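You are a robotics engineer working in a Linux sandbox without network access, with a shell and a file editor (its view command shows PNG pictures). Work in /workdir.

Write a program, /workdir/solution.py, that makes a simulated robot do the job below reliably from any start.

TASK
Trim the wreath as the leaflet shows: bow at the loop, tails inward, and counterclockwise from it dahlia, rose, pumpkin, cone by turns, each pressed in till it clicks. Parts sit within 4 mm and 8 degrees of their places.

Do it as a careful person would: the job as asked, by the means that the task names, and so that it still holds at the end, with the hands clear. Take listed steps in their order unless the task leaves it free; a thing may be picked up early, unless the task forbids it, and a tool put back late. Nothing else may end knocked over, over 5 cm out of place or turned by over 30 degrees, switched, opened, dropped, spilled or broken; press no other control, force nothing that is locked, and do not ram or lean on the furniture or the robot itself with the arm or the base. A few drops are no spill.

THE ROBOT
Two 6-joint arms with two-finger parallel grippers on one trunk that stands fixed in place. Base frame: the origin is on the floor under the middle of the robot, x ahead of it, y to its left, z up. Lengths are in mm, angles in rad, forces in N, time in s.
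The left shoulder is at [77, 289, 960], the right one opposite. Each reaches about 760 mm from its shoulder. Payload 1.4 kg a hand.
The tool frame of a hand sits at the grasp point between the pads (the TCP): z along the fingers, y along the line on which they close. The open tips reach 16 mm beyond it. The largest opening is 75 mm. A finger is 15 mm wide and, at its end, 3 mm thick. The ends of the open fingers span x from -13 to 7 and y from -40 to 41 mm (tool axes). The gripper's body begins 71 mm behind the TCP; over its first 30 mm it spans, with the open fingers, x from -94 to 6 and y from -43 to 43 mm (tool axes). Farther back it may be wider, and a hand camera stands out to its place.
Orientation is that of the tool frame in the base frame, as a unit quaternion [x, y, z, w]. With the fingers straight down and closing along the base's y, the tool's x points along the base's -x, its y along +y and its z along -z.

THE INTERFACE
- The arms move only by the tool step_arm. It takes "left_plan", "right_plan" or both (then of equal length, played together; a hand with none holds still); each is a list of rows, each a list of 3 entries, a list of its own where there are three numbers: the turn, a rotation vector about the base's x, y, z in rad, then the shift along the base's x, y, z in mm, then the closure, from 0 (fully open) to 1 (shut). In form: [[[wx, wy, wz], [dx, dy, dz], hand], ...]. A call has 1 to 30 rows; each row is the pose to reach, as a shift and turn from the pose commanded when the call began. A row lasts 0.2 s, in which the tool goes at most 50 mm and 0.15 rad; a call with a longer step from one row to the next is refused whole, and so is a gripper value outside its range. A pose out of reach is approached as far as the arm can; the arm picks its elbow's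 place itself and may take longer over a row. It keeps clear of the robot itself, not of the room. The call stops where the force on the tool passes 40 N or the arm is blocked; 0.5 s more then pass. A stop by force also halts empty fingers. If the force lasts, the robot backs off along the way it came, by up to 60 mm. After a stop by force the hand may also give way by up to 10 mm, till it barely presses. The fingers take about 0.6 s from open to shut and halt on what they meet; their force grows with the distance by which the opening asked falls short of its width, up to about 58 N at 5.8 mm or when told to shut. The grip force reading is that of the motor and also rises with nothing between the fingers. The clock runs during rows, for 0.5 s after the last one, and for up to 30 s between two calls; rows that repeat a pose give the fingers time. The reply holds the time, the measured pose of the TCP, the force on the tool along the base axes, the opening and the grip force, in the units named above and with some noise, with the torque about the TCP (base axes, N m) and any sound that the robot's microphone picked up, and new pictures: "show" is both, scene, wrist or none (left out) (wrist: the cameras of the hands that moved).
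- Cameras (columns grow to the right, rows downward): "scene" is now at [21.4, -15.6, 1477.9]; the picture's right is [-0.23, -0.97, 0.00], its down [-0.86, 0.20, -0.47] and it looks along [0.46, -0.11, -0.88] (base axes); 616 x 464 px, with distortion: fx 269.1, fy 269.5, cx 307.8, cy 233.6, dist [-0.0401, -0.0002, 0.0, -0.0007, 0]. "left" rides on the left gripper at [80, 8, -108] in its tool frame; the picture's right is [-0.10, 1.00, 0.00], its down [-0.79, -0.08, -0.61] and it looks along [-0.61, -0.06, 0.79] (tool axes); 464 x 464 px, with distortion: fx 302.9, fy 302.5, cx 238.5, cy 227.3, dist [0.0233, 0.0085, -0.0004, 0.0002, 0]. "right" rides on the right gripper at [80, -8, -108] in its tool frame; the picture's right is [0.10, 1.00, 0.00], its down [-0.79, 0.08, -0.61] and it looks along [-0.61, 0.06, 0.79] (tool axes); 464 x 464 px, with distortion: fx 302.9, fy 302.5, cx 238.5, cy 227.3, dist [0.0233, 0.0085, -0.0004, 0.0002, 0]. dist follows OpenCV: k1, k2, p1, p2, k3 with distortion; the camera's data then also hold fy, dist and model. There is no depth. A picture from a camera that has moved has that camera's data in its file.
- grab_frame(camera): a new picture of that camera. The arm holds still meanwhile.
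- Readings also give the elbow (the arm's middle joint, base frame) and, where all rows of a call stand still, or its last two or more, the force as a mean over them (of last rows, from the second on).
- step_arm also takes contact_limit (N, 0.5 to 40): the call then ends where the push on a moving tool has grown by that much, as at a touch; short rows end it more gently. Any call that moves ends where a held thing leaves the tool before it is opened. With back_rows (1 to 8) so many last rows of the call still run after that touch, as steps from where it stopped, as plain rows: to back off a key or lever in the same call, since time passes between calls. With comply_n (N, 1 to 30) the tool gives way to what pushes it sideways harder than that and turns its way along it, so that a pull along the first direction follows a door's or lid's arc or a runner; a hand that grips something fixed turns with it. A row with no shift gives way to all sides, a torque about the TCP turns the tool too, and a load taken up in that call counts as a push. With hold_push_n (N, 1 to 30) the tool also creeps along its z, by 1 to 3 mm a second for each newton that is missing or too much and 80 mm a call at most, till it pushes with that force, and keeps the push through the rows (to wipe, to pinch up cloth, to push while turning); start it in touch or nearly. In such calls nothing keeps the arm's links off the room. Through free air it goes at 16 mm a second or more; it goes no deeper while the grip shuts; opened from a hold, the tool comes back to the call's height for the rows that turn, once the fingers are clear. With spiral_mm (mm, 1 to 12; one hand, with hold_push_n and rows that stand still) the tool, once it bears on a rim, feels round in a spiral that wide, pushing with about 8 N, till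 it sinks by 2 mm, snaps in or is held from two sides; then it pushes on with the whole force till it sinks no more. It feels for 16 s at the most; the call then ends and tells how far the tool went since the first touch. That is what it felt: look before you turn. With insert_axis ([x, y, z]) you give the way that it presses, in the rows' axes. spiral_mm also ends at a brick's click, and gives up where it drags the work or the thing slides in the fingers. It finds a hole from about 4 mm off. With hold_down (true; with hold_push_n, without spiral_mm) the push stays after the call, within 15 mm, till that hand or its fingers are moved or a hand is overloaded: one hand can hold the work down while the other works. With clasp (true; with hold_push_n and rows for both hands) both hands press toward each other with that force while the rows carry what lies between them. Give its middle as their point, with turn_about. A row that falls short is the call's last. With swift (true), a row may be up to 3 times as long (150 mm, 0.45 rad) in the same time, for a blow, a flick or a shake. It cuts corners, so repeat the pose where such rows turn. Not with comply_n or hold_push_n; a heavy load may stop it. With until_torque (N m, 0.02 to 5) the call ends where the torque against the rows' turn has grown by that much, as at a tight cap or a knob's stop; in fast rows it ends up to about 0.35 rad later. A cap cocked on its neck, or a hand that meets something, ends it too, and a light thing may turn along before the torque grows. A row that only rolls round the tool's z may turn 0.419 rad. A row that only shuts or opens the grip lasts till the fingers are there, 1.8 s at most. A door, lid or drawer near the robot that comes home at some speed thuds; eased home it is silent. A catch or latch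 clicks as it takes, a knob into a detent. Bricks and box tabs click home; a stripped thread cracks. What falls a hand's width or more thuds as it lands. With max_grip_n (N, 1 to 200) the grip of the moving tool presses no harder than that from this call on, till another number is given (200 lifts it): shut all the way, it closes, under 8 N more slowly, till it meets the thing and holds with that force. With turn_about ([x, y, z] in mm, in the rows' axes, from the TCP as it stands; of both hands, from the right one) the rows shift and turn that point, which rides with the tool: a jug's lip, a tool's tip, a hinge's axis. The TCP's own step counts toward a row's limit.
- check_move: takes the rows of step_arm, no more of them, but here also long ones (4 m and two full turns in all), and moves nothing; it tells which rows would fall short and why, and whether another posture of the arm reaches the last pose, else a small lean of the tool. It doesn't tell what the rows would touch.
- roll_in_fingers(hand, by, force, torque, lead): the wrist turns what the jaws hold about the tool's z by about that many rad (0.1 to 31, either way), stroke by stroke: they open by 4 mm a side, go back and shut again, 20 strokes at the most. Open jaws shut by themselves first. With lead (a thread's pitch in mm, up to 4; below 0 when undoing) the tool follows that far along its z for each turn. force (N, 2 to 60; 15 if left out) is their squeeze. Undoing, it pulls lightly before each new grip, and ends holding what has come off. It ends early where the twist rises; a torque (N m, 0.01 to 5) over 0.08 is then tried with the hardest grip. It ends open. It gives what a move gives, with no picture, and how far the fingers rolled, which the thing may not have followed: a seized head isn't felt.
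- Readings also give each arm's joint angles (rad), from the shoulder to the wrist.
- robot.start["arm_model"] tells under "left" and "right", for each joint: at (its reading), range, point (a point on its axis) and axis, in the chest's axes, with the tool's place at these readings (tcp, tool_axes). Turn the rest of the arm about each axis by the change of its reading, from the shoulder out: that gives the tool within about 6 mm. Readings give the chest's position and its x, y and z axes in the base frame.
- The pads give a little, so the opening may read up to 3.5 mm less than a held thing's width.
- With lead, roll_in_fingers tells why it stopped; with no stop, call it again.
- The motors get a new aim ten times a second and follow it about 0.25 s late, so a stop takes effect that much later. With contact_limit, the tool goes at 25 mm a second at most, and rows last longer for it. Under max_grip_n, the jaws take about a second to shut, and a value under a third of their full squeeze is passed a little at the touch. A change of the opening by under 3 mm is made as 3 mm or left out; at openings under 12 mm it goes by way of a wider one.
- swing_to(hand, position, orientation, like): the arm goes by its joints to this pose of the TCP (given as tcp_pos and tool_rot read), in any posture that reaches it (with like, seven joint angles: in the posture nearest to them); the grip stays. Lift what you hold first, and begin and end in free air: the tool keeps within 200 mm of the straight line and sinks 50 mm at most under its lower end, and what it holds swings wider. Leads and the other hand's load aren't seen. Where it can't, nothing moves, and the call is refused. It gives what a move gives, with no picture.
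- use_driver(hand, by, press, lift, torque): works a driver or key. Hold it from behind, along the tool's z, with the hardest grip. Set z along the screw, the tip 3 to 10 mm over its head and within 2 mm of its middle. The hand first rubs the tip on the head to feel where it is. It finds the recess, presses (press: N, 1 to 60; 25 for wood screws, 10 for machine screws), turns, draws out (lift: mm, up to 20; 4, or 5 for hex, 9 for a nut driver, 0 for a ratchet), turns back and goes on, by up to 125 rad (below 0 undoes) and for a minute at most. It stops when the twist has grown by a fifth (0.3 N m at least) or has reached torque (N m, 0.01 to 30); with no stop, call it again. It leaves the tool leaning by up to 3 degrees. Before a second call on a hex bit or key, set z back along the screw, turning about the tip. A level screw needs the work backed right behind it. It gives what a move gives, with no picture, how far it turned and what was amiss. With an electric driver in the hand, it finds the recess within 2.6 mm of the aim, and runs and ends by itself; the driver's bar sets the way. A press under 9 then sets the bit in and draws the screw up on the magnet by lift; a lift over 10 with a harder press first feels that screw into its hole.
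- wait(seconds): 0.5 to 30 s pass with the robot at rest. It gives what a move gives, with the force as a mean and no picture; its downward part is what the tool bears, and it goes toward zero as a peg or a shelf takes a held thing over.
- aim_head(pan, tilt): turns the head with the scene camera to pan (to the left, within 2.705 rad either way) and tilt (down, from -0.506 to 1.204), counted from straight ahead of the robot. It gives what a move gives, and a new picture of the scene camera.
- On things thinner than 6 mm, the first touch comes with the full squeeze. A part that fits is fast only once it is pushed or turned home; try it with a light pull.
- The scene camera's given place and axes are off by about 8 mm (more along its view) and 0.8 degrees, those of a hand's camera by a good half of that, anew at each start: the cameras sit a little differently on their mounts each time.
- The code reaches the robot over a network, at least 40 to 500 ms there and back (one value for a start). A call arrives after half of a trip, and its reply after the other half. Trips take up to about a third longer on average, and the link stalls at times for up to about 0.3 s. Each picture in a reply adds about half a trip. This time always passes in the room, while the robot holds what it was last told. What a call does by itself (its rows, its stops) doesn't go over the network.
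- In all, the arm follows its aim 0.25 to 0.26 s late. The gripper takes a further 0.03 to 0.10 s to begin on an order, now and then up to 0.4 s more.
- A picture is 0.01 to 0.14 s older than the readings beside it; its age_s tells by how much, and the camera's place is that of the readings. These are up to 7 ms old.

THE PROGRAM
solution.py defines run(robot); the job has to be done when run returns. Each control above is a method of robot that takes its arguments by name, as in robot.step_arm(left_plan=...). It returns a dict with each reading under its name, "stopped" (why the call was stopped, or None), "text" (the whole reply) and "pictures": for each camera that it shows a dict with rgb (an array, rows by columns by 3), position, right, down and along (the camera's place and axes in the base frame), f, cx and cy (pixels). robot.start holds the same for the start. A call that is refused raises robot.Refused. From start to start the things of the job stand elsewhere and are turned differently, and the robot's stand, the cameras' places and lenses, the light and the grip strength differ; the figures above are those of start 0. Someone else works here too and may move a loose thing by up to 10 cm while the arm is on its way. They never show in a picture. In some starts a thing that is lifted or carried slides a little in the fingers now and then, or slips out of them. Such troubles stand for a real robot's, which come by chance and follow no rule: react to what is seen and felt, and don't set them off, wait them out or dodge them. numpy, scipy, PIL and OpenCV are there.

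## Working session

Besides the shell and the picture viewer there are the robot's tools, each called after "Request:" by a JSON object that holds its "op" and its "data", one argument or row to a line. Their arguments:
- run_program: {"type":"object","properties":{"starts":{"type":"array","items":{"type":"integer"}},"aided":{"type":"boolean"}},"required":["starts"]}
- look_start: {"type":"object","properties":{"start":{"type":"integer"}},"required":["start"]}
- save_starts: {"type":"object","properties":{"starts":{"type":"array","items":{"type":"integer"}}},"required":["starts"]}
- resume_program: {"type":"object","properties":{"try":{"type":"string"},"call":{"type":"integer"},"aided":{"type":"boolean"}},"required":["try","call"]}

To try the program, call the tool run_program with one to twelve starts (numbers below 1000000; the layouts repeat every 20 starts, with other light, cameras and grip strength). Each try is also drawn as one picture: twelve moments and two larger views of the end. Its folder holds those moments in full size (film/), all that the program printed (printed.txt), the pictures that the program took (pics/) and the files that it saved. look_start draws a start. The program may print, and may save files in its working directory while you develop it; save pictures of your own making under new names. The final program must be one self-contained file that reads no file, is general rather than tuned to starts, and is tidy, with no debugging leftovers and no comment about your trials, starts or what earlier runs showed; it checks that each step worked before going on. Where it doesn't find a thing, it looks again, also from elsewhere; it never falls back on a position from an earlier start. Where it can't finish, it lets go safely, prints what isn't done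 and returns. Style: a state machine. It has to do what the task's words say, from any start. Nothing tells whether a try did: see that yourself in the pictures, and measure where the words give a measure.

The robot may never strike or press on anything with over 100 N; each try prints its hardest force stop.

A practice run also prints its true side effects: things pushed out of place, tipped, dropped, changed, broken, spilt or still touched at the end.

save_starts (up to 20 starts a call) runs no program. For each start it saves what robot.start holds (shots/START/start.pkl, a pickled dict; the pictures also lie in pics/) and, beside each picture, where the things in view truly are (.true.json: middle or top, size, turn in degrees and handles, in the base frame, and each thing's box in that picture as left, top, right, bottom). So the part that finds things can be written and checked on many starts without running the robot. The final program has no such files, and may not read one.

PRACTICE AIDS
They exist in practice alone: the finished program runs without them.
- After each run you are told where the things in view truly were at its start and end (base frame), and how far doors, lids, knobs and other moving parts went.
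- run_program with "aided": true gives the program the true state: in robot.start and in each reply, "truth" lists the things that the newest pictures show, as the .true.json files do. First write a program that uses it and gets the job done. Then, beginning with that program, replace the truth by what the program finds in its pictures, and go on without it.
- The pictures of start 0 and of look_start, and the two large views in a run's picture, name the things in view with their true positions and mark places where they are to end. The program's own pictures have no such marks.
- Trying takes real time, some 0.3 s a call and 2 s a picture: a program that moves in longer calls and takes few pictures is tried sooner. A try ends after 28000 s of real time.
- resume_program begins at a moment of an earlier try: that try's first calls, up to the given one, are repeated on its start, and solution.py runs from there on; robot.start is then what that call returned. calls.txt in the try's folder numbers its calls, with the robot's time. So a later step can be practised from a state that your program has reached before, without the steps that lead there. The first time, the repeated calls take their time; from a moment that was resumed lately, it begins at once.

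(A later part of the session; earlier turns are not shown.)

```bash
cd /workdir && grep -E '==|EXAMINE|GRASP|INSPECT|PASS|SEAT|holes|PECK|PRESS|DONE|SETBACK' runs/017_start7/dev.txt | cut -c1-260 | head -150
```

```text
== choose #41 t 0 cpu 2
== examine #42 t 0 cpu 3
EXAMINE dahlia right [ 478.9 -316.7  753.9] axis [-8.7  4.6  1.8] score 1023.10 head 0.65 stem 6.24
== pick #46 t 92.50 cpu 6
GRASP right cost 1.87 [ 479.3 -316.9  758.8] z [ -0.8   0.4 -10. ] open 66.00 axis in hand [10.  -0.  -0.9]
== inspect #53 t 106.40 cpu 7
INSPECT right w 46.10 middle [-1.7  0.8  6. ] axis [ 9.9 -0.1 -1.1] tip moved [-1.8  1.2  2.2] score 754.22 head 0.47 stem 1.02 doubt 6.28 2.36
== hand_over #57 t 113.60 cpu 10
PASS right cost 0.41 width 46.00 axis in taker [-3.4  0.  -9.4] giver z [-0.1  9.4 -3.4] taker z [ 9.8  0.2 -1.7]
== inspect #68 t 136.70 cpu 10
INSPECT left w 41.00 middle [0.2 3.8 5. ] axis [-4.1 -3.1 -8.6] tip moved [ 1.  13.  -1.4] score 560.27 head 0.41 stem 68.86 doubt 1.71 1.35
== hand_over #74 t 149.20 cpu 13
PASS left cost 1.32 width 46.00 axis in taker [10.  0. -0.] giver z [ 8.3 -4.4 -3.4] taker z [-2.4  7.9 -5.6]
== inspect #85 t 174.10 cpu 14
INSPECT right w 45.40 middle [-1.9  2.3  5.8] axis [10.  -0.1 -0.4] tip moved [-3.3  2.5  2.2] score 717.75 head 0.41 stem 23.45 doubt 2.75 1.47
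== hand_over #91 t 186.80 cpu 17
PASS right cost 0.46 width 46.00 axis in taker [-3.4  0.  -9.4] giver z [-0.1  9.4 -3.4] taker z [ 9.9 -0.7 -1.5]
== inspect #100 t 208.80 cpu 18
INSPECT left w 43.90 middle [-0.7  1.3  2.7] axis [-3.5 -0.8 -9.3] tip moved [-1.2  3.6 -2.8] score 768.38 head 0.37 stem 69.64 doubt 1.56 1.33
== insert #106 t 221.40 cpu 19
SEAT 5 cost 1.15 z [ 1.6 -3.2 -9.3]
  holes [ 5  7  6  4  8  3  9  2 10  1] True moved [0.1 0.1 0. ]
PECK [-0.1  0.3  2.5] [-1.4  0.5 -7.7] surface 0.00 [-1.2  0.2 -0.4]
PRESS 7.00 [ -1.6   0.5 -13.4] [-0.9 -0.1  5.6]
PRESS 12.00 [ -2.    0.6 -14.6] [-0.9 -0.6 11.8]
PRESS 16.00 [ -2.4   2.1 -14.9] [-0.9 -0.3 15.3]
PRESS 20.00 [ -2.5   2.8 -15.9] [-0.3 -1.2 19.8]
PRESS 23.00 [ -3.    3.  -16.4] [-1.1 -2.  21.5]
PRESS 26.00 [ -4.9   3.7 -17.9] [-1.5 -0.5 24. ]
PRESS 29.00 [ -8.    4.6 -21.6] [-2.2 -1.  28.4]
PRESS 32.00 [ -8.2   4.5 -22.6] [-1.9 -0.1 31.1]
SETBACK the dahlia didn't go home
== recover #125 t 250.70 cpu 19
== inspect #126 t 252.30 cpu 19
INSPECT left w 43.90 middle [-1.2  1.2  2.9] axis [-3.4 -0.9 -9.4] tip moved [-0.8  0.2  0.2] score 804.61 head 0.37 stem 69.64 doubt 1.57 1.32
== insert #130 t 258.30 cpu 21
SEAT 5 cost 1.19 z [ 3.5  0.3 -9.4]
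  holes [ 5  4 16  2  0 22  1] True moved [-3.  -0.3  0. ]
PECK [-0.7  0.6  2. ] [-0.4  0.9 -9.4] surface 0.00 [ 0.9 -0.2  0. ]
PRESS 7.00 [ -0.3   0.6 -13.4] [2.4 0.1 3.6]
PRESS 12.00 [ -1.    0.9 -14.3] [ 1.5 -0.7 10.9]
PRESS 16.00 [ -1.6   1.2 -15. ] [ 0.7 -0.4 15.7]
PRESS 20.00 [ -3.2   1.9 -15.9] [ 1.4 -1.1 19.6]
PRESS 23.00 [ -6.    2.8 -17.3] [ 1.6 -1.1 21.8]
PRESS 26.00 [ -6.4   3.1 -18. ] [ 2.1 -1.2 24.8]
PRESS 29.00 [ -8.2   3.6 -21.1] [ 1.9 -2.6 26.7]
PRESS 32.00 [ -9.3   3.3 -22.6] [ 1.1 -1.4 29.9]
SETBACK the dahlia didn't go home
== recover #151 t 291.50 cpu 21
== inspect #152 t 293.00 cpu 21
INSPECT left w 43.70 middle [-0.8  1.4  2.5] axis [-3.5 -0.9 -9.3] tip moved [ 0.9  0.3 -0.5] score 795.32 head 0.35 stem 74.50 doubt 1.50 1.32
== insert #156 t 299.70 cpu 23
SEAT 5 cost 1.34 z [ 3.6  0.2 -9.3]
  holes [ 5  4 16  2  0  1 22] True moved [-5.6 -0.5  0. ]
PECK [-0.7  0.4  2.7] [ -1.1   0.2 -11.7] surface 0.00 [0.9 0.2 1.3]
PRESS 7.00 [ -0.9  -0.1 -13.1] [ 0.3 -0.6  7.2]
PRESS 12.00 [ -1.7   0.1 -14.1] [ 0.7 -0.8 12.3]
PRESS 16.00 [ -2.7   0.7 -14.8] [ 0.2 -0.4 15.1]
PRESS 20.00 [ -4.4   0.9 -15.9] [ 0.8  0.4 20. ]
PRESS 23.00 [ -7.    1.5 -17.5] [ 0.4 -1.2 22.8]
PRESS 26.00 [ -7.5   2.2 -18. ] [ 1.1 -0.7 24. ]
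PRESS 29.00 [ -9.4   2.9 -21.3] [ 2.7 -1.7 25.4]
PRESS 32.00 [ -9.9   3.6 -22.2] [ 2.2 -1.9 31. ]
SETBACK the dahlia didn't go home
== recover #176 t 332.00 cpu 23
== lay_down #177 t 333.50 cpu 23
== choose #181 t 340.70 cpu 23
== examine #184 t 345.40 cpu 25
EXAMINE dahlia right [ 377.1 -251.4  775.4] axis [ 0. -0. 10.] score 460.79 head 0.49 stem 22.78
== pick #188 t 355.20 cpu 27
GRASP right cost 0.46 [ 376.6 -253.9  779.8] z [ 0.9  4.9 -8.7] open 66.00 axis in hand [-5.  -0.  -8.7]
== inspect #194 t 370.00 cpu 28
INSPECT right w 45.40 middle [0.1 1.  6.3] axis [-5.2  0.1 -8.5] tip moved [0.4 0.9 0.2] score 622.96 head 0.41 stem 79.39 doubt 1.27 1.18
== insert #198 t 378.00 cpu 31
SETBACK the left hand didn't get to its rest
== recover #198 t 378.00 cpu 32
== inspect #198 t 378.00 cpu 32
SETBACK the left hand didn't get to its rest
== recover #198 t 378.00 cpu 33
== inspect #198 t 378.00 cpu 33
SETBACK the left hand didn't get to its rest
== recover #198 t 378.00 cpu 34
    if state.__name__=='choose' and (len(job.planner.filled)>=4 or job.setbacks>=4) or job.setbacks>=6: raise RuntimeError('enough')
```

```bash
cd /workdir && cat src/a_head.py src/b_kin.py src/c_cam.py src/d_body.py
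```

```text
"""Trims the fall wreath: dahlias, roses, pumpkins, cones and last the bow.

Lengths are in mm and angles in rad unless a name or a call of rad() says otherwise.
"""
import functools
import itertools
import re
from dataclasses import dataclass

import cv2
import numpy as np
from scipy import ndimage
from scipy.spatial import ConvexHull
from scipy.spatial.transform import Rotation

rad = np.radians
UP = np.array([0.0, 0.0, 1.0])
TABLE_Z = 740.0
BOARD_Z = 758.0
HANDS = {"left": 1, "right": -1}
OTHER = {"left": "right", "right": "left"}


# ---------------------------------------------------------------- geometry

def norm(v):
    return np.linalg.norm(v, axis=-1)


def unit(v):
    v = np.asarray(v, float)
    return v / np.maximum(norm(v), 1e-9)[..., None]


def angle_between(a, b):
    return np.arccos(np.clip((unit(a) * unit(b)).sum(-1), -1, 1))


def turn(vector):
    return Rotation.from_rotvec(vector).as_matrix()


def turn_vector(matrix):
    return Rotation.from_matrix(matrix).as_rotvec()


def axis_turn(axis, angle):
    """Rotation matrices about the x (0), y (1) or z (2) axis, one for each angle."""
    angle = np.asarray(angle, float)
    i, j = (axis + 1) % 3, (axis + 2) % 3
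    out = np.zeros(angle.shape + (3, 3))
    out[..., axis, axis] = 1
    out[..., i, i] = out[..., j, j] = np.cos(angle)
    out[..., j, i] = np.sin(angle)
    out[..., i, j] = -out[..., j, i]
    return out


def apply(rot, v):
    return (rot @ np.asarray(v, float)[..., None])[..., 0]


def frame(z, y):
    """The axes with this z and a y as near to the given one as can be."""
    z = unit(z)
    x = unit(np.cross(y, z))
    return np.stack([x, np.cross(z, x), np.broadcast_to(z, x.shape)], -1)


@dataclass
class Pose:
    """A place and its axes; both may carry leading dimensions for many poses at once."""
    pos: np.ndarray
    rot: np.ndarray

    def __matmul__(self, other):
        return Pose(self.pos + apply(self.rot, other.pos), self.rot @ other.rot)

    def __getitem__(self, index):
        return Pose(self.pos[index], self.rot[index])

    def inverse(self):
        back = np.swapaxes(self.rot, -1, -2)
        return Pose(-apply(back, self.pos), back)

    def place(self, points):
        """Points of this frame, in the frame around it."""
        points = np.asarray(points, float)
        if points.ndim == 1:
            return self.pos + self.rot @ points
        return points @ np.swapaxes(self.rot, -1, -2) + self.pos[..., None, :]

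    def local(self, points):
        return self.inverse().place(points)

    def shifted(self, shift):
        pos = self.pos + shift
        return Pose(pos, np.broadcast_to(self.rot, pos.shape[:-1] + (3, 3)))

    def nudged(self, step):
        """Turned about its own origin by step[:3] and shifted by step[3:]."""
        return Pose(self.pos + step[3:], turn(step[:3]) @ self.rot)

    def towards(self, other, shares):
        shares = np.asarray(shares, float)[:, None]
        swing = turn_vector(other.rot @ self.rot.T)
        return Pose(self.pos + shares * (other.pos - self.pos), turn(shares * swing) @ self.rot)

    def gap(self, other):
        """Distance and angle to another pose."""
        return norm(other.pos - self.pos), norm(turn_vector(other.rot @ self.rot.T))
# ---------------------------------------------------------------- arm kinematics

UPPER_ARM = 264.0
FOREARM = np.array([245.0, 0.0, 60.0])
WRIST_LINK = 74.0
FLANGE_TO_TOOL = Pose(np.array([166.3, 0.0, -44.0]), np.array([[0.0, 0, 1], [0, 1, 0], [-1, 0, 0]]))
ELBOW_STRAIGHT = np.arctan2(FOREARM[2], FOREARM[0])
JOINT_LOW = np.array([-1.9, -1.45, ELBOW_STRAIGHT + 0.12, -1.5, 0.1, -2.02])
JOINT_HIGH = np.array([1.9, 2.0, 2.95, 1.5, 3.04, 2.02])
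JOINT_STIFFNESS = 1000 * np.array([80.0, 80.0, 80.0, 10.0, 10.0, 10.0])
FINGERS_DOWN = np.diag([-1.0, 1.0, -1.0])
FULL_OPENING = 75.0


def arm_base(hand):
    return np.array([60.0, 300.0 * HANDS[hand], 960.0])


def forward(hand, q):
    """The tool's pose and the places of shoulder, elbow, wrist and flange for joint angles q."""
    side = HANDS[hand]
    rot = axis_turn(2, -side * q[..., 0])
    shoulder = arm_base(hand) + 20.0 * rot[..., 0]
    rot = rot @ axis_turn(1, q[..., 1])
    elbow = shoulder + UPPER_ARM * rot[..., 2]
    rot = rot @ axis_turn(1, q[..., 2] - np.pi / 2)
    wrist = elbow + rot @ FOREARM
    rot = rot @ axis_turn(1, q[..., 3])
    flange = wrist + WRIST_LINK * rot[..., 0]
    rot = rot @ axis_turn(2, side * (q[..., 4] - np.pi / 2)) @ axis_turn(0, -side * q[..., 5])
    return Pose(flange, rot) @ FLANGE_TO_TOOL, np.stack([shoulder, elbow, wrist, flange], -2)


def inverse(hand, tool):
    """Joint angles for a tool pose, elbow up; a pose beyond reach gets an overstretched elbow."""
    side = HANDS[hand]
    flange = tool @ FLANGE_TO_TOOL.inverse()
    offset = flange.pos - arm_base(hand)
    yaw = np.arctan2(offset[..., 1], offset[..., 0])
    m = axis_turn(2, -yaw) @ flange.rot
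    pitch = (np.arctan2(-m[..., 2, 0], m[..., 0, 0]) + np.pi / 2) % (2 * np.pi) - np.pi / 2
    sway = np.arcsin(np.clip(m[..., 1, 0], -1, 1))
    roll = np.arctan2(-m[..., 1, 2], m[..., 1, 1])
    out = norm(offset[..., :2]) - 20.0 - WRIST_LINK * np.cos(pitch)
    high = offset[..., 2] + WRIST_LINK * np.sin(pitch)
    length = norm(FOREARM)
    cosine = (out ** 2 + high ** 2 - UPPER_ARM ** 2 - length ** 2) / (2 * UPPER_ARM * length)
    bend = np.arccos(np.clip(cosine, -1, 1)) - np.maximum(cosine - 1, 0)
    shoulder = np.arctan2(out, high) - np.arctan2(length * np.sin(bend), UPPER_ARM + length * np.cos(bend))
    elbow = bend + ELBOW_STRAIGHT
    return np.stack([-side * yaw, shoulder, elbow, pitch - shoulder - elbow + np.pi / 2,
                     side * sway + np.pi / 2, -side * roll], -1)


def joint_strain(hand, q, point, force):
    """How far beyond q the soft joints have to be aimed for a point of the tool to push with this force."""
    poses = forward(hand, q + np.vstack([np.zeros(6), 1e-4 * np.eye(6)]))[0]
    places = poses.place(point)
    return (places[1:] - places[0]) @ force / 1e-4 / JOINT_STIFFNESS


def joint_room(q):
    """How far the tightest joint is from its limit."""
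    return np.minimum(q - JOINT_LOW, JOINT_HIGH - q).min(-1)


def leaning(azimuth, lean, roll=0.0):
    """Tool axes with the fingers leaning from straight down towards an azimuth, the camera under them."""
    return axis_turn(2, azimuth) @ axis_turn(1, -np.asarray(lean)) @ FINGERS_DOWN @ axis_turn(2, roll)


def outward(hand, point):
    offset = np.asarray(point)[..., :2] - arm_base(hand)[:2]
    return np.arctan2(offset[..., 1], offset[..., 0])


class ArmModel:
    """How an arm and its camera truly stand for the joint angles that the motors read.

    The errors are: six joint offsets, the base's shift and tilt, the sag of four joints,
    the play of two wrist joints, and the turn and shift of the camera on its mount.
    """
    PRIOR = np.r_[0.0, rad(0.55), np.zeros(7), rad([0.0, -1.05, 0.03, 0.0, 0.3, 0.48, 0.13, 0.14]), np.zeros(6)]
    SPREAD = np.r_[rad([0.5, 0.5, 0.5, 2.7, 2.7, 2.7]), 12.0, 12.0, 5.0,
                   rad([0.4, 0.4, 0.02, 0.03, 0.1, 0.2, 0.04, 0.05]), rad([0.35] * 3), [5.0] * 3]
    BASE_PLAY = rad(0.1)

    def __init__(self, hand, mount):
        self.hand = hand
        self.given_mount = mount
        self.errors = self.PRIOR.copy()

    def _bend(self, q, errors):
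        tool, joints = forward(self.hand, q)
        weight = tool.place([-36.0, 0.0, -96.0])
        radial = unit(joints[..., 0, :] - arm_base(self.hand))
        shoulder, elbow, wrist, flange = np.moveaxis((joints * radial[..., None, :]).sum(-1), -1, 0)
        at_wrist = (weight * radial).sum(-1) - wrist + 0.25 * (flange - wrist)
        at_elbow = at_wrist + 2.0 * (wrist - elbow)
        at_shoulder = at_elbow + 3.25 * (elbow - shoulder)
        sway_axis = HANDS[self.hand] * np.cross(unit(joints[..., 3, :] - joints[..., 2, :]), np.cross(UP, radial))
        at_flange = (np.cross(UP, weight - joints[..., 3, :]) * sway_axis).sum(-1)
        torques = np.stack([at_shoulder, at_elbow, at_wrist, at_flange], -1) * 0.00981
        bend = np.zeros(np.broadcast_shapes(q.shape, errors[..., :6].shape)) + errors[..., :6]
        bend[..., 1:5] += errors[..., 11:15] * torques
        bend[..., 3:5] += errors[..., 15:17] * np.tanh(torques[..., 2:] / 0.1)
        return bend

    def _base(self, errors):
        tilt = axis_turn(0, errors[..., 9]) @ axis_turn(1, errors[..., 10])
        return Pose(arm_base(self.hand) + errors[..., 6:9] - tilt @ arm_base(self.hand), tilt)

    def tool(self, q, errors=None):
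        errors = self.errors if errors is None else errors
        return self._base(errors) @ forward(self.hand, q + self._bend(q, errors))[0]

    def mount(self, errors=None):
        errors = self.errors if errors is None else errors
        return Pose(self.given_mount.pos + errors[..., 20:], turn(errors[..., 17:20]) @ self.given_mount.rot)

    def joints(self, tool):
        """The motor angles that bring the tool truly to this pose."""
        q = inverse(self.hand, self._base(self.errors).inverse() @ tool)
        return q - self._bend(q - self._bend(q, self.errors), self.errors)
# ---------------------------------------------------------------- cameras

def given_pose(picture):
    u, _, v = np.linalg.svd(np.array([picture["right"], picture["down"], picture["along"]], float).T)
    return Pose(np.array(picture["position"], float), u @ v)


class View:
    """A picture with its lens and the camera's pose as far as it is known."""

    def __init__(self, camera, picture):
        self.camera = camera
        self.rgb = np.ascontiguousarray(picture["rgb"])
        self.focal = np.array([picture["f"], picture.get("fy", picture["f"])], float)
        self.centre = np.array([picture["cx"], picture["cy"]], float)
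        self.dist = np.array(picture.get("dist", np.zeros(5)), float)
        self.pose = given_pose(picture)
        self.q = self.tool = self.opening = None

    def pixels(self, local):
        """Pixels of points given in the camera's axes; points behind it fall far outside."""
        xy = local[..., :2] / np.maximum(local[..., 2:], 1e-3)
        xy = xy / np.maximum(norm(xy) / 2.0, 1.0)[..., None]
        x, y = xy[..., 0], xy[..., 1]
        k1, k2, p1, p2, k3 = self.dist
        r = x * x + y * y
        gain = 1 + r * (k1 + r * (k2 + r * k3))
        bent = np.stack([x * gain + 2 * p1 * x * y + p2 * (r + 2 * x * x),
                         y * gain + p1 * (r + 2 * y * y) + 2 * p2 * x * y], -1)
        return bent * self.focal + self.centre

    def project(self, points):
        return self.pixels((np.asarray(points, float) - self.pose.pos) @ self.pose.rot)

    def rays(self, pixels):
        matrix = np.array([[self.focal[0], 0, self.centre[0]], [0, self.focal[1], self.centre[1]], [0, 0, 1]])
        flat = cv2.undistortPoints(np.asarray(pixels, float).reshape(-1, 1, 2), matrix, self.dist)[:, 0]
        return unit(np.c_[flat, np.ones(len(flat))] @ self.pose.rot.T)

    def at_height(self, pixels, z):
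        rays = self.rays(pixels)
        return self.pose.pos + rays * ((z - self.pose.pos[2]) / np.minimum(rays[:, 2], -1e-3))[:, None]

    def inside(self, pixels, border=0):
        return ((pixels >= border) & (pixels <= np.array(self.rgb.shape[1::-1]) - 1 - border)).all(-1)


def sample(image, pixels, outside=0.0):
    """An image's values at pixels of any shape, interpolated."""
    flat = np.asarray(pixels, np.float32).reshape(-1, 2)
    padded = np.zeros((-(-len(flat) // 512) * 512, 2), np.float32)
    padded[:len(flat)] = flat
    values = cv2.remap(image, padded.reshape(-1, 512, 2), None, cv2.INTER_LINEAR,
                       borderMode=cv2.BORDER_CONSTANT, borderValue=(outside,) * 4)
    return values.reshape((-1,) + image.shape[2:])[:len(flat)].reshape(np.shape(pixels)[:-1] + image.shape[2:])


def blur(image, sigma):
    return cv2.GaussianBlur(image, (0, 0), sigma)


def disc(radius):
    return cv2.getStructuringElement(cv2.MORPH_ELLIPSE, (2 * radius + 1, 2 * radius + 1))
# ---------------------------------------------------------------- moving the arms

MOST_ROWS = 30


class Setback(Exception):
    """A step hasn't worked."""


class Body:
    """Both arms, moved by their true poses as far as the calibration knows them."""

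    def __init__(self, robot):
        self.robot = robot
        self.reading = dict(robot.start)
        self.clicks = 0
        self.play = dict.fromkeys(HANDS, 0.0)
        self.closure = {hand: float(np.clip(1 - self.width(hand) / FULL_OPENING, 0, 1)) for hand in HANDS}
        self.models = {hand: ArmModel(hand, self.read(hand).inverse() @ given_pose(robot.start["pictures"][hand]))
                       for hand in HANDS}

    def read(self, hand):
        return Pose(np.array(self.reading[hand + "_tcp_pos"], float),
                    Rotation.from_quat(self.reading[hand + "_tool_rot"]).as_matrix())

    def width(self, hand):
        return float(self.reading[hand + "_width"])

    def force(self, hand):
        return np.array(self.reading[hand + "_wrist_force"], float)

    def q(self, hand, read=None):
        """The joint angles, with the play of the first joint taken out."""
        return inverse(hand, self.read(hand) if read is None else read) - np.eye(6)[0] * self.play[hand]

    def tool(self, hand):
        return self.models[hand].tool(self.q(hand))

    def call(self, control, **arguments):
        before = {hand: self.q(hand)[0] for hand in HANDS}
        reply = getattr(self.robot, control)(**arguments)
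        self.reading.update(reply)
        self.clicks += bool(re.search(r"heard:.*(snap|click)", reply["text"]))
        for hand in HANDS:
            slack = self.play[hand] + self.q(hand)[0] - before[hand]
            self.play[hand] = np.clip(slack, -ArmModel.BASE_PLAY, ArmModel.BASE_PLAY)
        return reply

    def look(self, hand):
        view = View(hand, self.call("grab_frame", camera=hand)["pictures"][hand])
        view.q = self.q(hand, view.pose @ self.models[hand].given_mount.inverse())
        view.opening = self.width(hand)
        return self.repose(view)

    def repose(self, view):
        """Gives a hand's picture the camera pose of the present calibration."""
        model = self.models[view.camera]
        view.tool = model.tool(view.q)
        view.pose = view.tool @ model.mount()
        return view

    def follow(self, hand, path, pace=1.0, rest=0, start=None, **options):
        """Moves through a list of joint angles; tells why it was stopped, or None.

        The path counts from where the arm is, or, while it pushes, from the start it was aimed at.
        """
        path = np.vstack([self.q(hand) if start is None else start, path])
        fine = np.concatenate([np.linspace(a, b, 40, endpoint=False) for a, b in zip(path, path[1:])] + [path[-1:]])
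        poses = forward(hand, fine)[0]
        shift = norm(np.diff(poses.pos, axis=0)) / 44.0
        swing = norm(turn_vector(poses.rot[1:] @ np.swapaxes(poses.rot[:-1], 1, 2))) / 0.135
        rows = np.r_[0, np.cumsum(np.maximum(shift, swing) / pace + 1e-9)]
        marks = np.linspace(0, rows[-1], int(np.ceil(rows[-1])) + 1)[1:]
        stations = np.stack([np.interp(marks, rows, joint) for joint in fine.T], 1)
        stations = np.vstack([stations] + [stations[-1]] * rest)
        origin = poses[0]
        for chunk in np.array_split(stations, -(-len(stations) // MOST_ROWS)):
            aims = forward(hand, chunk)[0]
            stopped = self.step(hand, aims.pos - origin.pos, turn_vector(aims.rot @ origin.rot.T), **options)["stopped"]
            if stopped:
                return stopped
            origin = aims[-1]
        return None

    def step(self, hand, shifts, turns=None, **options):
        turns = np.zeros((len(shifts), 3)) if turns is None else turns
        plan = [[list(map(float, a)), list(map(float, b)), self.closure[hand]] for a, b in zip(turns, shifts)]
        return self.call("step_arm", **{hand + "_plan": plan}, **options)

    def straight(self, hand, goal, **options):
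        here = self.tool(hand)
        count = 1 + int(here.gap(goal)[0] / 25 + here.gap(goal)[1] / 0.15)
        return self.follow(hand, self.models[hand].joints(here.towards(goal, np.arange(1, count + 1) / count)), **options)

    def settle(self, hand, goal, within=1.0, tries=4):
        """Corrects what the soft joints leave of a move; tells how far off the tool still is."""
        for attempt in range(tries):
            if self.tool(hand).gap(goal)[0] < within or self.straight(hand, goal, pace=0.3):
                break
        return self.tool(hand).gap(goal)[0]

    def grip(self, hand, opening, **options):
        closure = float(np.clip(1 - opening / FULL_OPENING, 0, 1))
        if closure != self.closure[hand]:
            self.closure[hand] = closure
            self.step(hand, np.zeros((2, 3)), **options)
        return self.width(hand)
```

```bash
cd /workdir && cat src/z_job.py src/m_insert.py
```

```text
# ---------------------------------------------------------------- the job, as a state machine

LEAST_LIKENESS = 200.0


class Job:
    """Each state is a method that returns the next state, or None at the end."""

    def __init__(self, robot):
        self.body = Body(robot)
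        self.pilot = Pilot(self.body)
        self.room = self.calibration = self.scene = None
        self.whites = {}
        self.planner = self.part = self.hand = self.handover = None
        self.duds, self.tried, self.missed = [], [], []
        self.passes = self.setbacks = 0

    def run(self, state):
        while state is not None:
            checkpoint(self, state)  #dev
            try:
                state = state()
            except Setback as setback:
                print(setback)
                note("SETBACK", setback)  #dev
                self.setbacks += 1
                state = self.recover if self.setbacks < 25 else None

    def survey(self):
        for hand in HANDS:
            self.pilot.rest(hand)
        for pan, tilt in ((0.0, 1.0), (0.0, 0.85), (0.25, 1.1), (-0.25, 1.1)):
            self.scene = View("scene", self.body.call("aim_head", pan=pan, tilt=tilt)["pictures"]["scene"])
            self.room = self.pilot.room = find_room(self.scene)
            if self.room is not None:
                return self.calibrate
        return None

    def calibrate(self):
        room = self.room
        self.calibration = Calibration(self.body.models, [room.ring, *room.racks])
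        pixels = self.scene.project(self.calibration.holes())
        for hand in HANDS:
            views = []
            for q in calibration_tour(self.pilot, hand):
                if self.pilot.travel(hand, q):
                    views.append(self.body.look(hand))
                    holes = self.calibration.add(views[-1])
                    note("holes", len(holes))  #dev
            tips = self.calibration.add_fingertips(views)
            note("fingertips", tips)  #dev
            self.whites[hand] = table_colour([self.body.repose(view) for view in views], room.ring)
            self.pilot.rest(hand)
        self.calibration.digest()
        self.scene.pose = trued_pose(self.scene, pixels, self.calibration.holes())
        self.whites["scene"] = table_colour([self.scene], room.ring)
        again = find_room(self.scene) or room
        room.block, room.leaflet, room.wall, room.front = again.block, again.leaflet, again.wall, again.front
        self.planner = Planner(self.pilot)
        return self.choose

    def choose(self):
        """Looks over the table and settles on the next part."""
        for hand in HANDS:
            self.park(hand)
        planner = self.planner
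        due = [kind for kind in KINDS if planner.free_holes(kind)]
        if not due:
            return None
        view = View("scene", self.body.call("grab_frame", camera="scene")["pictures"]["scene"])
        view.pose = self.scene.pose
        spots = spot_parts(view, self.whites["scene"], self.room, planner.sockets(), planner.placed())
        for spot in spots:
            spot.score -= 0.25 * sum(self.same_place(spot.part, dud) for dud in self.duds)
        spots.sort(key=lambda spot: -spot.score)
        planner.loose = [part for kind in due for part in
                         [spot.part for spot in spots if spot.part.kind is kind][:len(planner.free_holes(kind))]]
        note("spots", [(s.part.kind.name, s.part.middle.round().tolist(), round(float(s.score), 2)) for s in spots if s.part.kind is due[0]][:6])  #dev
        candidates = [part for part in planner.loose if part.kind is due[0]]
        if not candidates:
            return None
        self.part = min(candidates, key=lambda part: sum(self.same_place(part, other) for other in self.tried))
        planner.loose.remove(self.part)
        self.tried.append(self.part)
        self.hand = min(HANDS, key=lambda hand: norm(self.part.middle - arm_base(hand)))
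        self.passes = 0
        return self.examine

    def examine(self):
        """Finds how the part and its near neighbours lie, from two close looks."""
        planner, sights = self.planner, []
        for q in close_views(planner, self.hand, self.part.middle):
            self.travel(self.hand, q)
            sights.append(self.sight(self.hand))
        fit, score = self.seek_on_table(self.part, sights)
        note("EXAMINE", self.part.kind.name, self.hand, fit.part.middle, "axis", fit.part.axis * 10, "score", score, "head", fit.head, "stem", fit.stem)  #dev
        if score < LEAST_LIKENESS:
            self.duds.append(self.part)
            raise Setback(f"no {self.part.kind.name} is where one seemed to be")
        self.part, self.sights = fit.part, sights
        for i, other in enumerate(planner.loose):
            if norm(other.middle - self.part.middle) < (85 if other.kind.round else 120):
                fit, score = self.seek_on_table(other, sights)
                planner.loose[i] = fit.part if score > LEAST_LIKENESS else other
        return self.pick

    def pick(self):
        body, hand, part = self.body, self.hand, self.part
        grasp = self.planner.best_grasp(hand, part, self.missed)
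        note("GRASP", hand, "cost", grasp.cost, grasp.tool.pos, "z", grasp.tool.rot[:, 2] * 10, "open", grasp.opening, "axis in hand", grasp.held.axis * 10)  #dev
        if not np.isfinite(grasp.cost):
            raise Setback(f"the {part.kind.name} is out of reach")
        self.travel(hand, body.models[hand].joints(lifted(grasp.tool, grasp.opening)))
        sight = self.sight(hand)
        shown = likeness(part, sight)[0]
        note("  last look", shown)  #dev
        body.grip(hand, grasp.opening)
        self.missed.append(grasp.tool)
        if body.straight(hand, grasp.tool, pace=0.4) or body.settle(hand, grasp.tool, 1.2, tries=2) > 5:
            raise Setback(f"the way to the {part.kind.name} is blocked")
        self.close_on(hand, grasp, part.on(body.tool(hand).inverse()))
        self.rise(hand)
        self.missed.pop()
        return self.inspect

    def inspect(self):
        """Measures with both hands' cameras how the part sits in the fingers."""
        body, hand, other = self.body, self.hand, OTHER[self.hand]
        middle = lift(self.room.ring.where[:2], PASS_Z)
        self.park(other)
        self.travel(hand, body.models[hand].joints(Pose(middle, leaning(outward(hand, middle), rad(35)))))
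        q = side_view(self.pilot, hand)
        if q is not None:
            self.travel(other, q)
        tool, held = body.tool(hand), self.pilot.loads[hand]
        sights = [self.sight(hand, tool, 0.3), self.sight(other, tool, 1.2)]
        fit, score = seek_part(held.kind, sights, held.middle, 12.0, expected=held)
        note("INSPECT", hand, "w", body.width(hand), "middle", fit.part.middle, "axis", fit.part.axis * 10, "tip moved", fit.part.pose.pos - held.pose.pos, "score", score, "head", fit.head, "stem", fit.stem, "doubt", np.degrees(fit.tilt_doubt), fit.place_doubt)  #dev
        self.pilot.loads[hand] = fit.part
        cost = self.planner.best_seat(hand, fit.part)[0] + (0 if body.width(hand) > 0.7 * held.kind.width else np.inf)
        note("  seat cost", cost)  #dev
        if cost > 1.5 and self.passes < 4:
            self.handover = self.planner.best_pass(hand, fit.part)
            if self.handover is not None and self.handover[1].cost + PASS_COST < cost:
                return self.hand_over
        return self.insert if cost < 6 else self.lay_down

    def hand_over(self):
        body, giver, (tool, grasp) = self.body, self.hand, self.handover
        taker = grasp.hand
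        note("PASS", giver, "cost", grasp.cost, "width", grasp.width, "axis in taker", grasp.held.axis * 10, "giver z", tool.rot[:, 2] * 10, "taker z", grasp.tool.rot[:, 2] * 10)  #dev
        self.passes += 1
        self.park(taker)
        self.travel(giver, body.models[giver].joints(tool))
        goal = body.tool(giver) @ tool.inverse() @ grasp.tool
        body.grip(taker, grasp.opening)
        self.travel(taker, body.models[taker].joints(backed(goal, 55)))
        body.settle(taker, backed(goal, 55), 1.5, tries=1)
        if body.straight(taker, goal, pace=0.3) or body.settle(taker, goal, 1.2, tries=2) > 4:
            body.straight(taker, backed(goal, 55), pace=0.4)
            raise Setback("the hands met")
        self.close_on(taker, grasp, self.pilot.loads[giver].on(body.tool(taker).inverse() @ body.tool(giver)))
        body.grip(giver, body.width(giver) + 12)
        self.pilot.loads[giver], self.hand = None, taker
        body.straight(giver, backed(body.tool(giver), 55), pace=0.4)
        return self.inspect

    def insert(self):
        body, hand, ring = self.body, self.hand, self.room.ring
        self.park(OTHER[hand])
        held = self.pilot.loads[hand]
        cost, hole, rot = self.planner.best_seat(hand, held)
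        tool = Pose(ring.holes()[hole], rot) @ held.pose.inverse()
        note("SEAT", hole, "cost", cost, "z", tool.rot[:, 2] * 10)  #dev
        self.travel(hand, hole_view(self.planner, hand, tool, ring.holes()[hole]))
        before = ring.holes()[hole]  #dev
        self.calibration.relocate(ring, ring.where, 2.5)
        seen = self.calibration.add(body.look(hand), needed=4.0)
        self.calibration.digest()
        note("  holes", seen, hole in seen, "moved", ring.holes()[hole] - before)  #dev
        tool = Pose(ring.holes()[hole], rot) @ held.pose.inverse()
        self.travel(hand, body.models[hand].joints(lifted(tool, body.width(hand), held)))
        body.straight(hand, tool.shifted(12 * UP), pace=0.5)
        insertion = Insertion(body, hand, held, ring.holes()[hole], rot)
        if not any(insertion.peck() for attempt in range(12)) or not insertion.press():
            insertion.withdraw()
            raise Setback(f"the {held.kind.name} didn't go home")
        self.planner.filled.add(hole)
        note("DONE", hole, "pecks", len(insertion.touches) + 1, "tip", insertion.tip())  #dev
        self.release(hand)
        return self.choose

    def lay_down(self):
        """Lets go of the part on the table inside the ring."""
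        body, hand = self.body, self.hand
        held, middle = self.pilot.loads[hand], lift(self.room.ring.where[:2], TABLE_Z)
        swing, lean = grid_of(rad(np.arange(-180, 180, 20)), rad(np.arange(-30, 51, 10)))
        rot = leaning(swing, lean)
        lowest = (held.pose.place(held.kind.corners) @ rot[:, 2].T).min(0)
        tools = Pose(middle - apply(rot, held.middle) * [1, 1, 0] + np.outer(3 - lowest, UP), rot)
        tool = tools[self.planner.pose_costs(hand, tools, body.width(hand) + 10).argmin()]
        self.park(OTHER[hand])
        self.travel(hand, body.models[hand].joints(lifted(tool, body.width(hand), held)))
        body.straight(hand, tool, pace=0.4)
        self.release(hand)
        return self.choose

    def recover(self):
        """Brings the hands into the free air and goes on with what they still hold."""
        for hand in HANDS:
            if self.pilot.loads[hand] is not None and self.body.width(hand) < 3:
                self.pilot.loads[hand] = None
            self.rise(hand)
        holders = [hand for hand in HANDS if self.pilot.loads[hand] is not None]
        if not holders:
            return self.choose
        self.hand = holders[0]
        self.passes += 1
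        return self.inspect if self.passes < 6 else self.lay_down

    # Steps that the states share.

    @staticmethod
    def same_place(part, other):
        return part.kind is other.kind and norm((part.middle - other.middle)[:2]) < 30

    def sight(self, hand, frame=None, doubt=0.5):
        hands = [(self.body.tool(each), self.body.width(each)) for each in (HANDS if frame else [hand])]
        return Sight(self.body.look(hand), self.whites[hand], hands, frame, doubt)

    def seek_on_table(self, part, sights):
        return seek_part(part.kind, sights, lift(part.middle[:2], 774.0), [24.0, 24.0, 21.0], self.planner.sockets())

    def check_load(self, hand):
        if self.pilot.loads[hand] is not None and self.body.width(hand) < 3:
            raise Setback(f"the {self.pilot.loads[hand].kind.name} has slipped out of the fingers")

    def travel(self, hand, q):
        arrived = self.pilot.travel(hand, q)
        self.check_load(hand)
        if not arrived:
            raise Setback(f"the {hand} hand didn't get through")

    def park(self, hand):
        if not self.pilot.rest(hand):
            raise Setback(f"the {hand} hand didn't get to its rest")
        self.body.grip(hand, FULL_OPENING)

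    def rise(self, hand):
        tool = self.body.tool(hand)
        goal = lifted(tool, self.body.width(hand), self.pilot.loads[hand])
        if tool.gap(goal)[0] > 4:
            self.body.straight(hand, goal, pace=0.4)
        self.check_load(hand)

    def close_on(self, hand, grasp, held):
        width = self.body.grip(hand, 0.0)
        if not 0.35 * grasp.width < width < grasp.width + 18:
            self.body.grip(hand, grasp.opening)
            raise Setback(f"the fingers missed the {held.kind.name}")
        self.pilot.loads[hand] = Part(held.kind, held.pose.shifted([0.0, grasp.held.middle[1] - held.middle[1], 0.0]))

    def release(self, hand):
        self.body.grip(hand, self.body.width(hand) + 9)
        self.pilot.loads[hand] = None
        self.rise(hand)


def run(robot):
    job = Job(robot)
    job.run(job.survey)
# ---------------------------------------------------------------- putting a peg into its hole

class Insertion:
    """Feels for a hole with the peg of a held part and presses it home.

    The joints are soft: a push is made by aiming them beyond their place, and has to be taken back the same way.
    """
    STEP = 0.25
    CAPTURE = 1.1

    def __init__(self, body, hand, held, hole, rot):
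        self.body, self.hand, self.held, self.hole, self.rot = body, hand, held, hole, rot
        self.aim = None
        self.touches = []
        steps = np.arange(-8, 8.01, self.STEP)
        self.places = np.stack(np.meshgrid(steps, steps, indexing="ij"), -1)
        self.chances = sum(np.exp(-(norm(self.places) / width) ** 2 / 2) / width ** 3 for width in (1.3, 3.0))

    @property
    def surface(self):
        return np.median(self.touches) if self.touches else 0.0

    def tip(self):
        """Where the peg's tip is, from the hole's mouth."""
        return (self.body.tool(self.hand) @ self.held.pose).pos - self.hole

    def depth(self):
        return self.surface - self.tip()[2]

    def joints(self, xy, height):
        place = self.hole + lift(xy, self.surface + height)
        return self.body.models[self.hand].joints(Pose(place, self.rot) @ self.held.pose.inverse())

    def go(self, *path, pace=0.25):
        """Takes back any push and moves on through these joint angles."""
        path = path if self.aim is None else (self.body.q(self.hand), *path)
        start, self.aim = self.aim, None
        if self.body.follow(self.hand, path, pace=pace, rest=1, start=start):
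            raise Setback("the hand was stopped at the ring")

    def push(self, force, sink=0.0):
        """Aims so much lower and pushes straight down; tells whether the push stands."""
        q, tip = self.body.q(self.hand), self.tip()
        lower = q + self.joints(tip[:2], -self.depth() - sink) - self.joints(tip[:2], -self.depth())
        aim = lower + joint_strain(self.hand, q, self.held.pose.pos, -force * UP)
        stopped = self.body.follow(self.hand, [lower, aim] if sink else [aim], pace=0.12 + force / 100, rest=1, start=self.aim)
        self.aim = None if stopped else aim
        return not stopped

    def hover(self, xy):
        height = 2.5 if self.touches else 3.5
        rise = [self.joints(self.tip()[:2], 8.0)] if self.depth() > -6 else []
        self.go(*rise, self.joints(xy, 8.0), self.joints(xy, height))
        for attempt in range(3):
            if norm(self.tip()[:2] - xy) > 0.7 or self.depth() < -height - 2:
                self.go(self.joints(xy, height))

    def peck(self):
        """Sets the peg down where the hole most likely is; tells whether it went in."""
        likely = blur(self.chances, 0.9 / self.STEP)
        onward = unit((self.hole - arm_base(self.hand))[:2])
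        self.hover(self.places[np.unravel_index(likely.argmax(), likely.shape)] - 0.5 * onward)
        before = self.tip()
        self.push(3.0, sink=4.0 - self.depth())
        if 1.5 < self.depth() < 6:
            note("  partly", self.tip())  #dev
            self.push(6.0, sink=2.0)
        after = self.tip()
        note("PECK", before, after, "surface", self.surface, self.body.force(self.hand))  #dev
        if self.depth() > 5:
            return True
        self.touches.append(after[2])
        slide = after[:2] - before[:2]
        along = np.clip((self.places - before[:2]) @ slide / (slide @ slide + 1e-6), 0, 1)
        passed = norm(self.places - before[:2] - along[..., None] * slide)
        self.chances *= 1 - 0.85 * np.exp(-(passed / self.CAPTURE) ** 2 / 1.4)
        return False

    def press(self):
        """Pushes harder and harder; tells whether the part clicked."""
        clicks, start = self.body.clicks, self.tip()
        for force in (7.0, 12.0, 16.0, 20.0, 23.0, 26.0, 29.0, 32.0):
            stands = self.push(force)
            note("PRESS", force, self.tip(), self.body.force(self.hand))  #dev
            if self.body.clicks > clicks or not stands or norm((self.tip() - start)[:2]) > 12:
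                break
        if self.aim is not None:
            self.go(pace=0.5)
        return self.body.clicks > clicks

    def withdraw(self):
        self.go(self.joints(self.tip()[:2], 10.0), self.joints(self.tip()[:2], 25.0))
```

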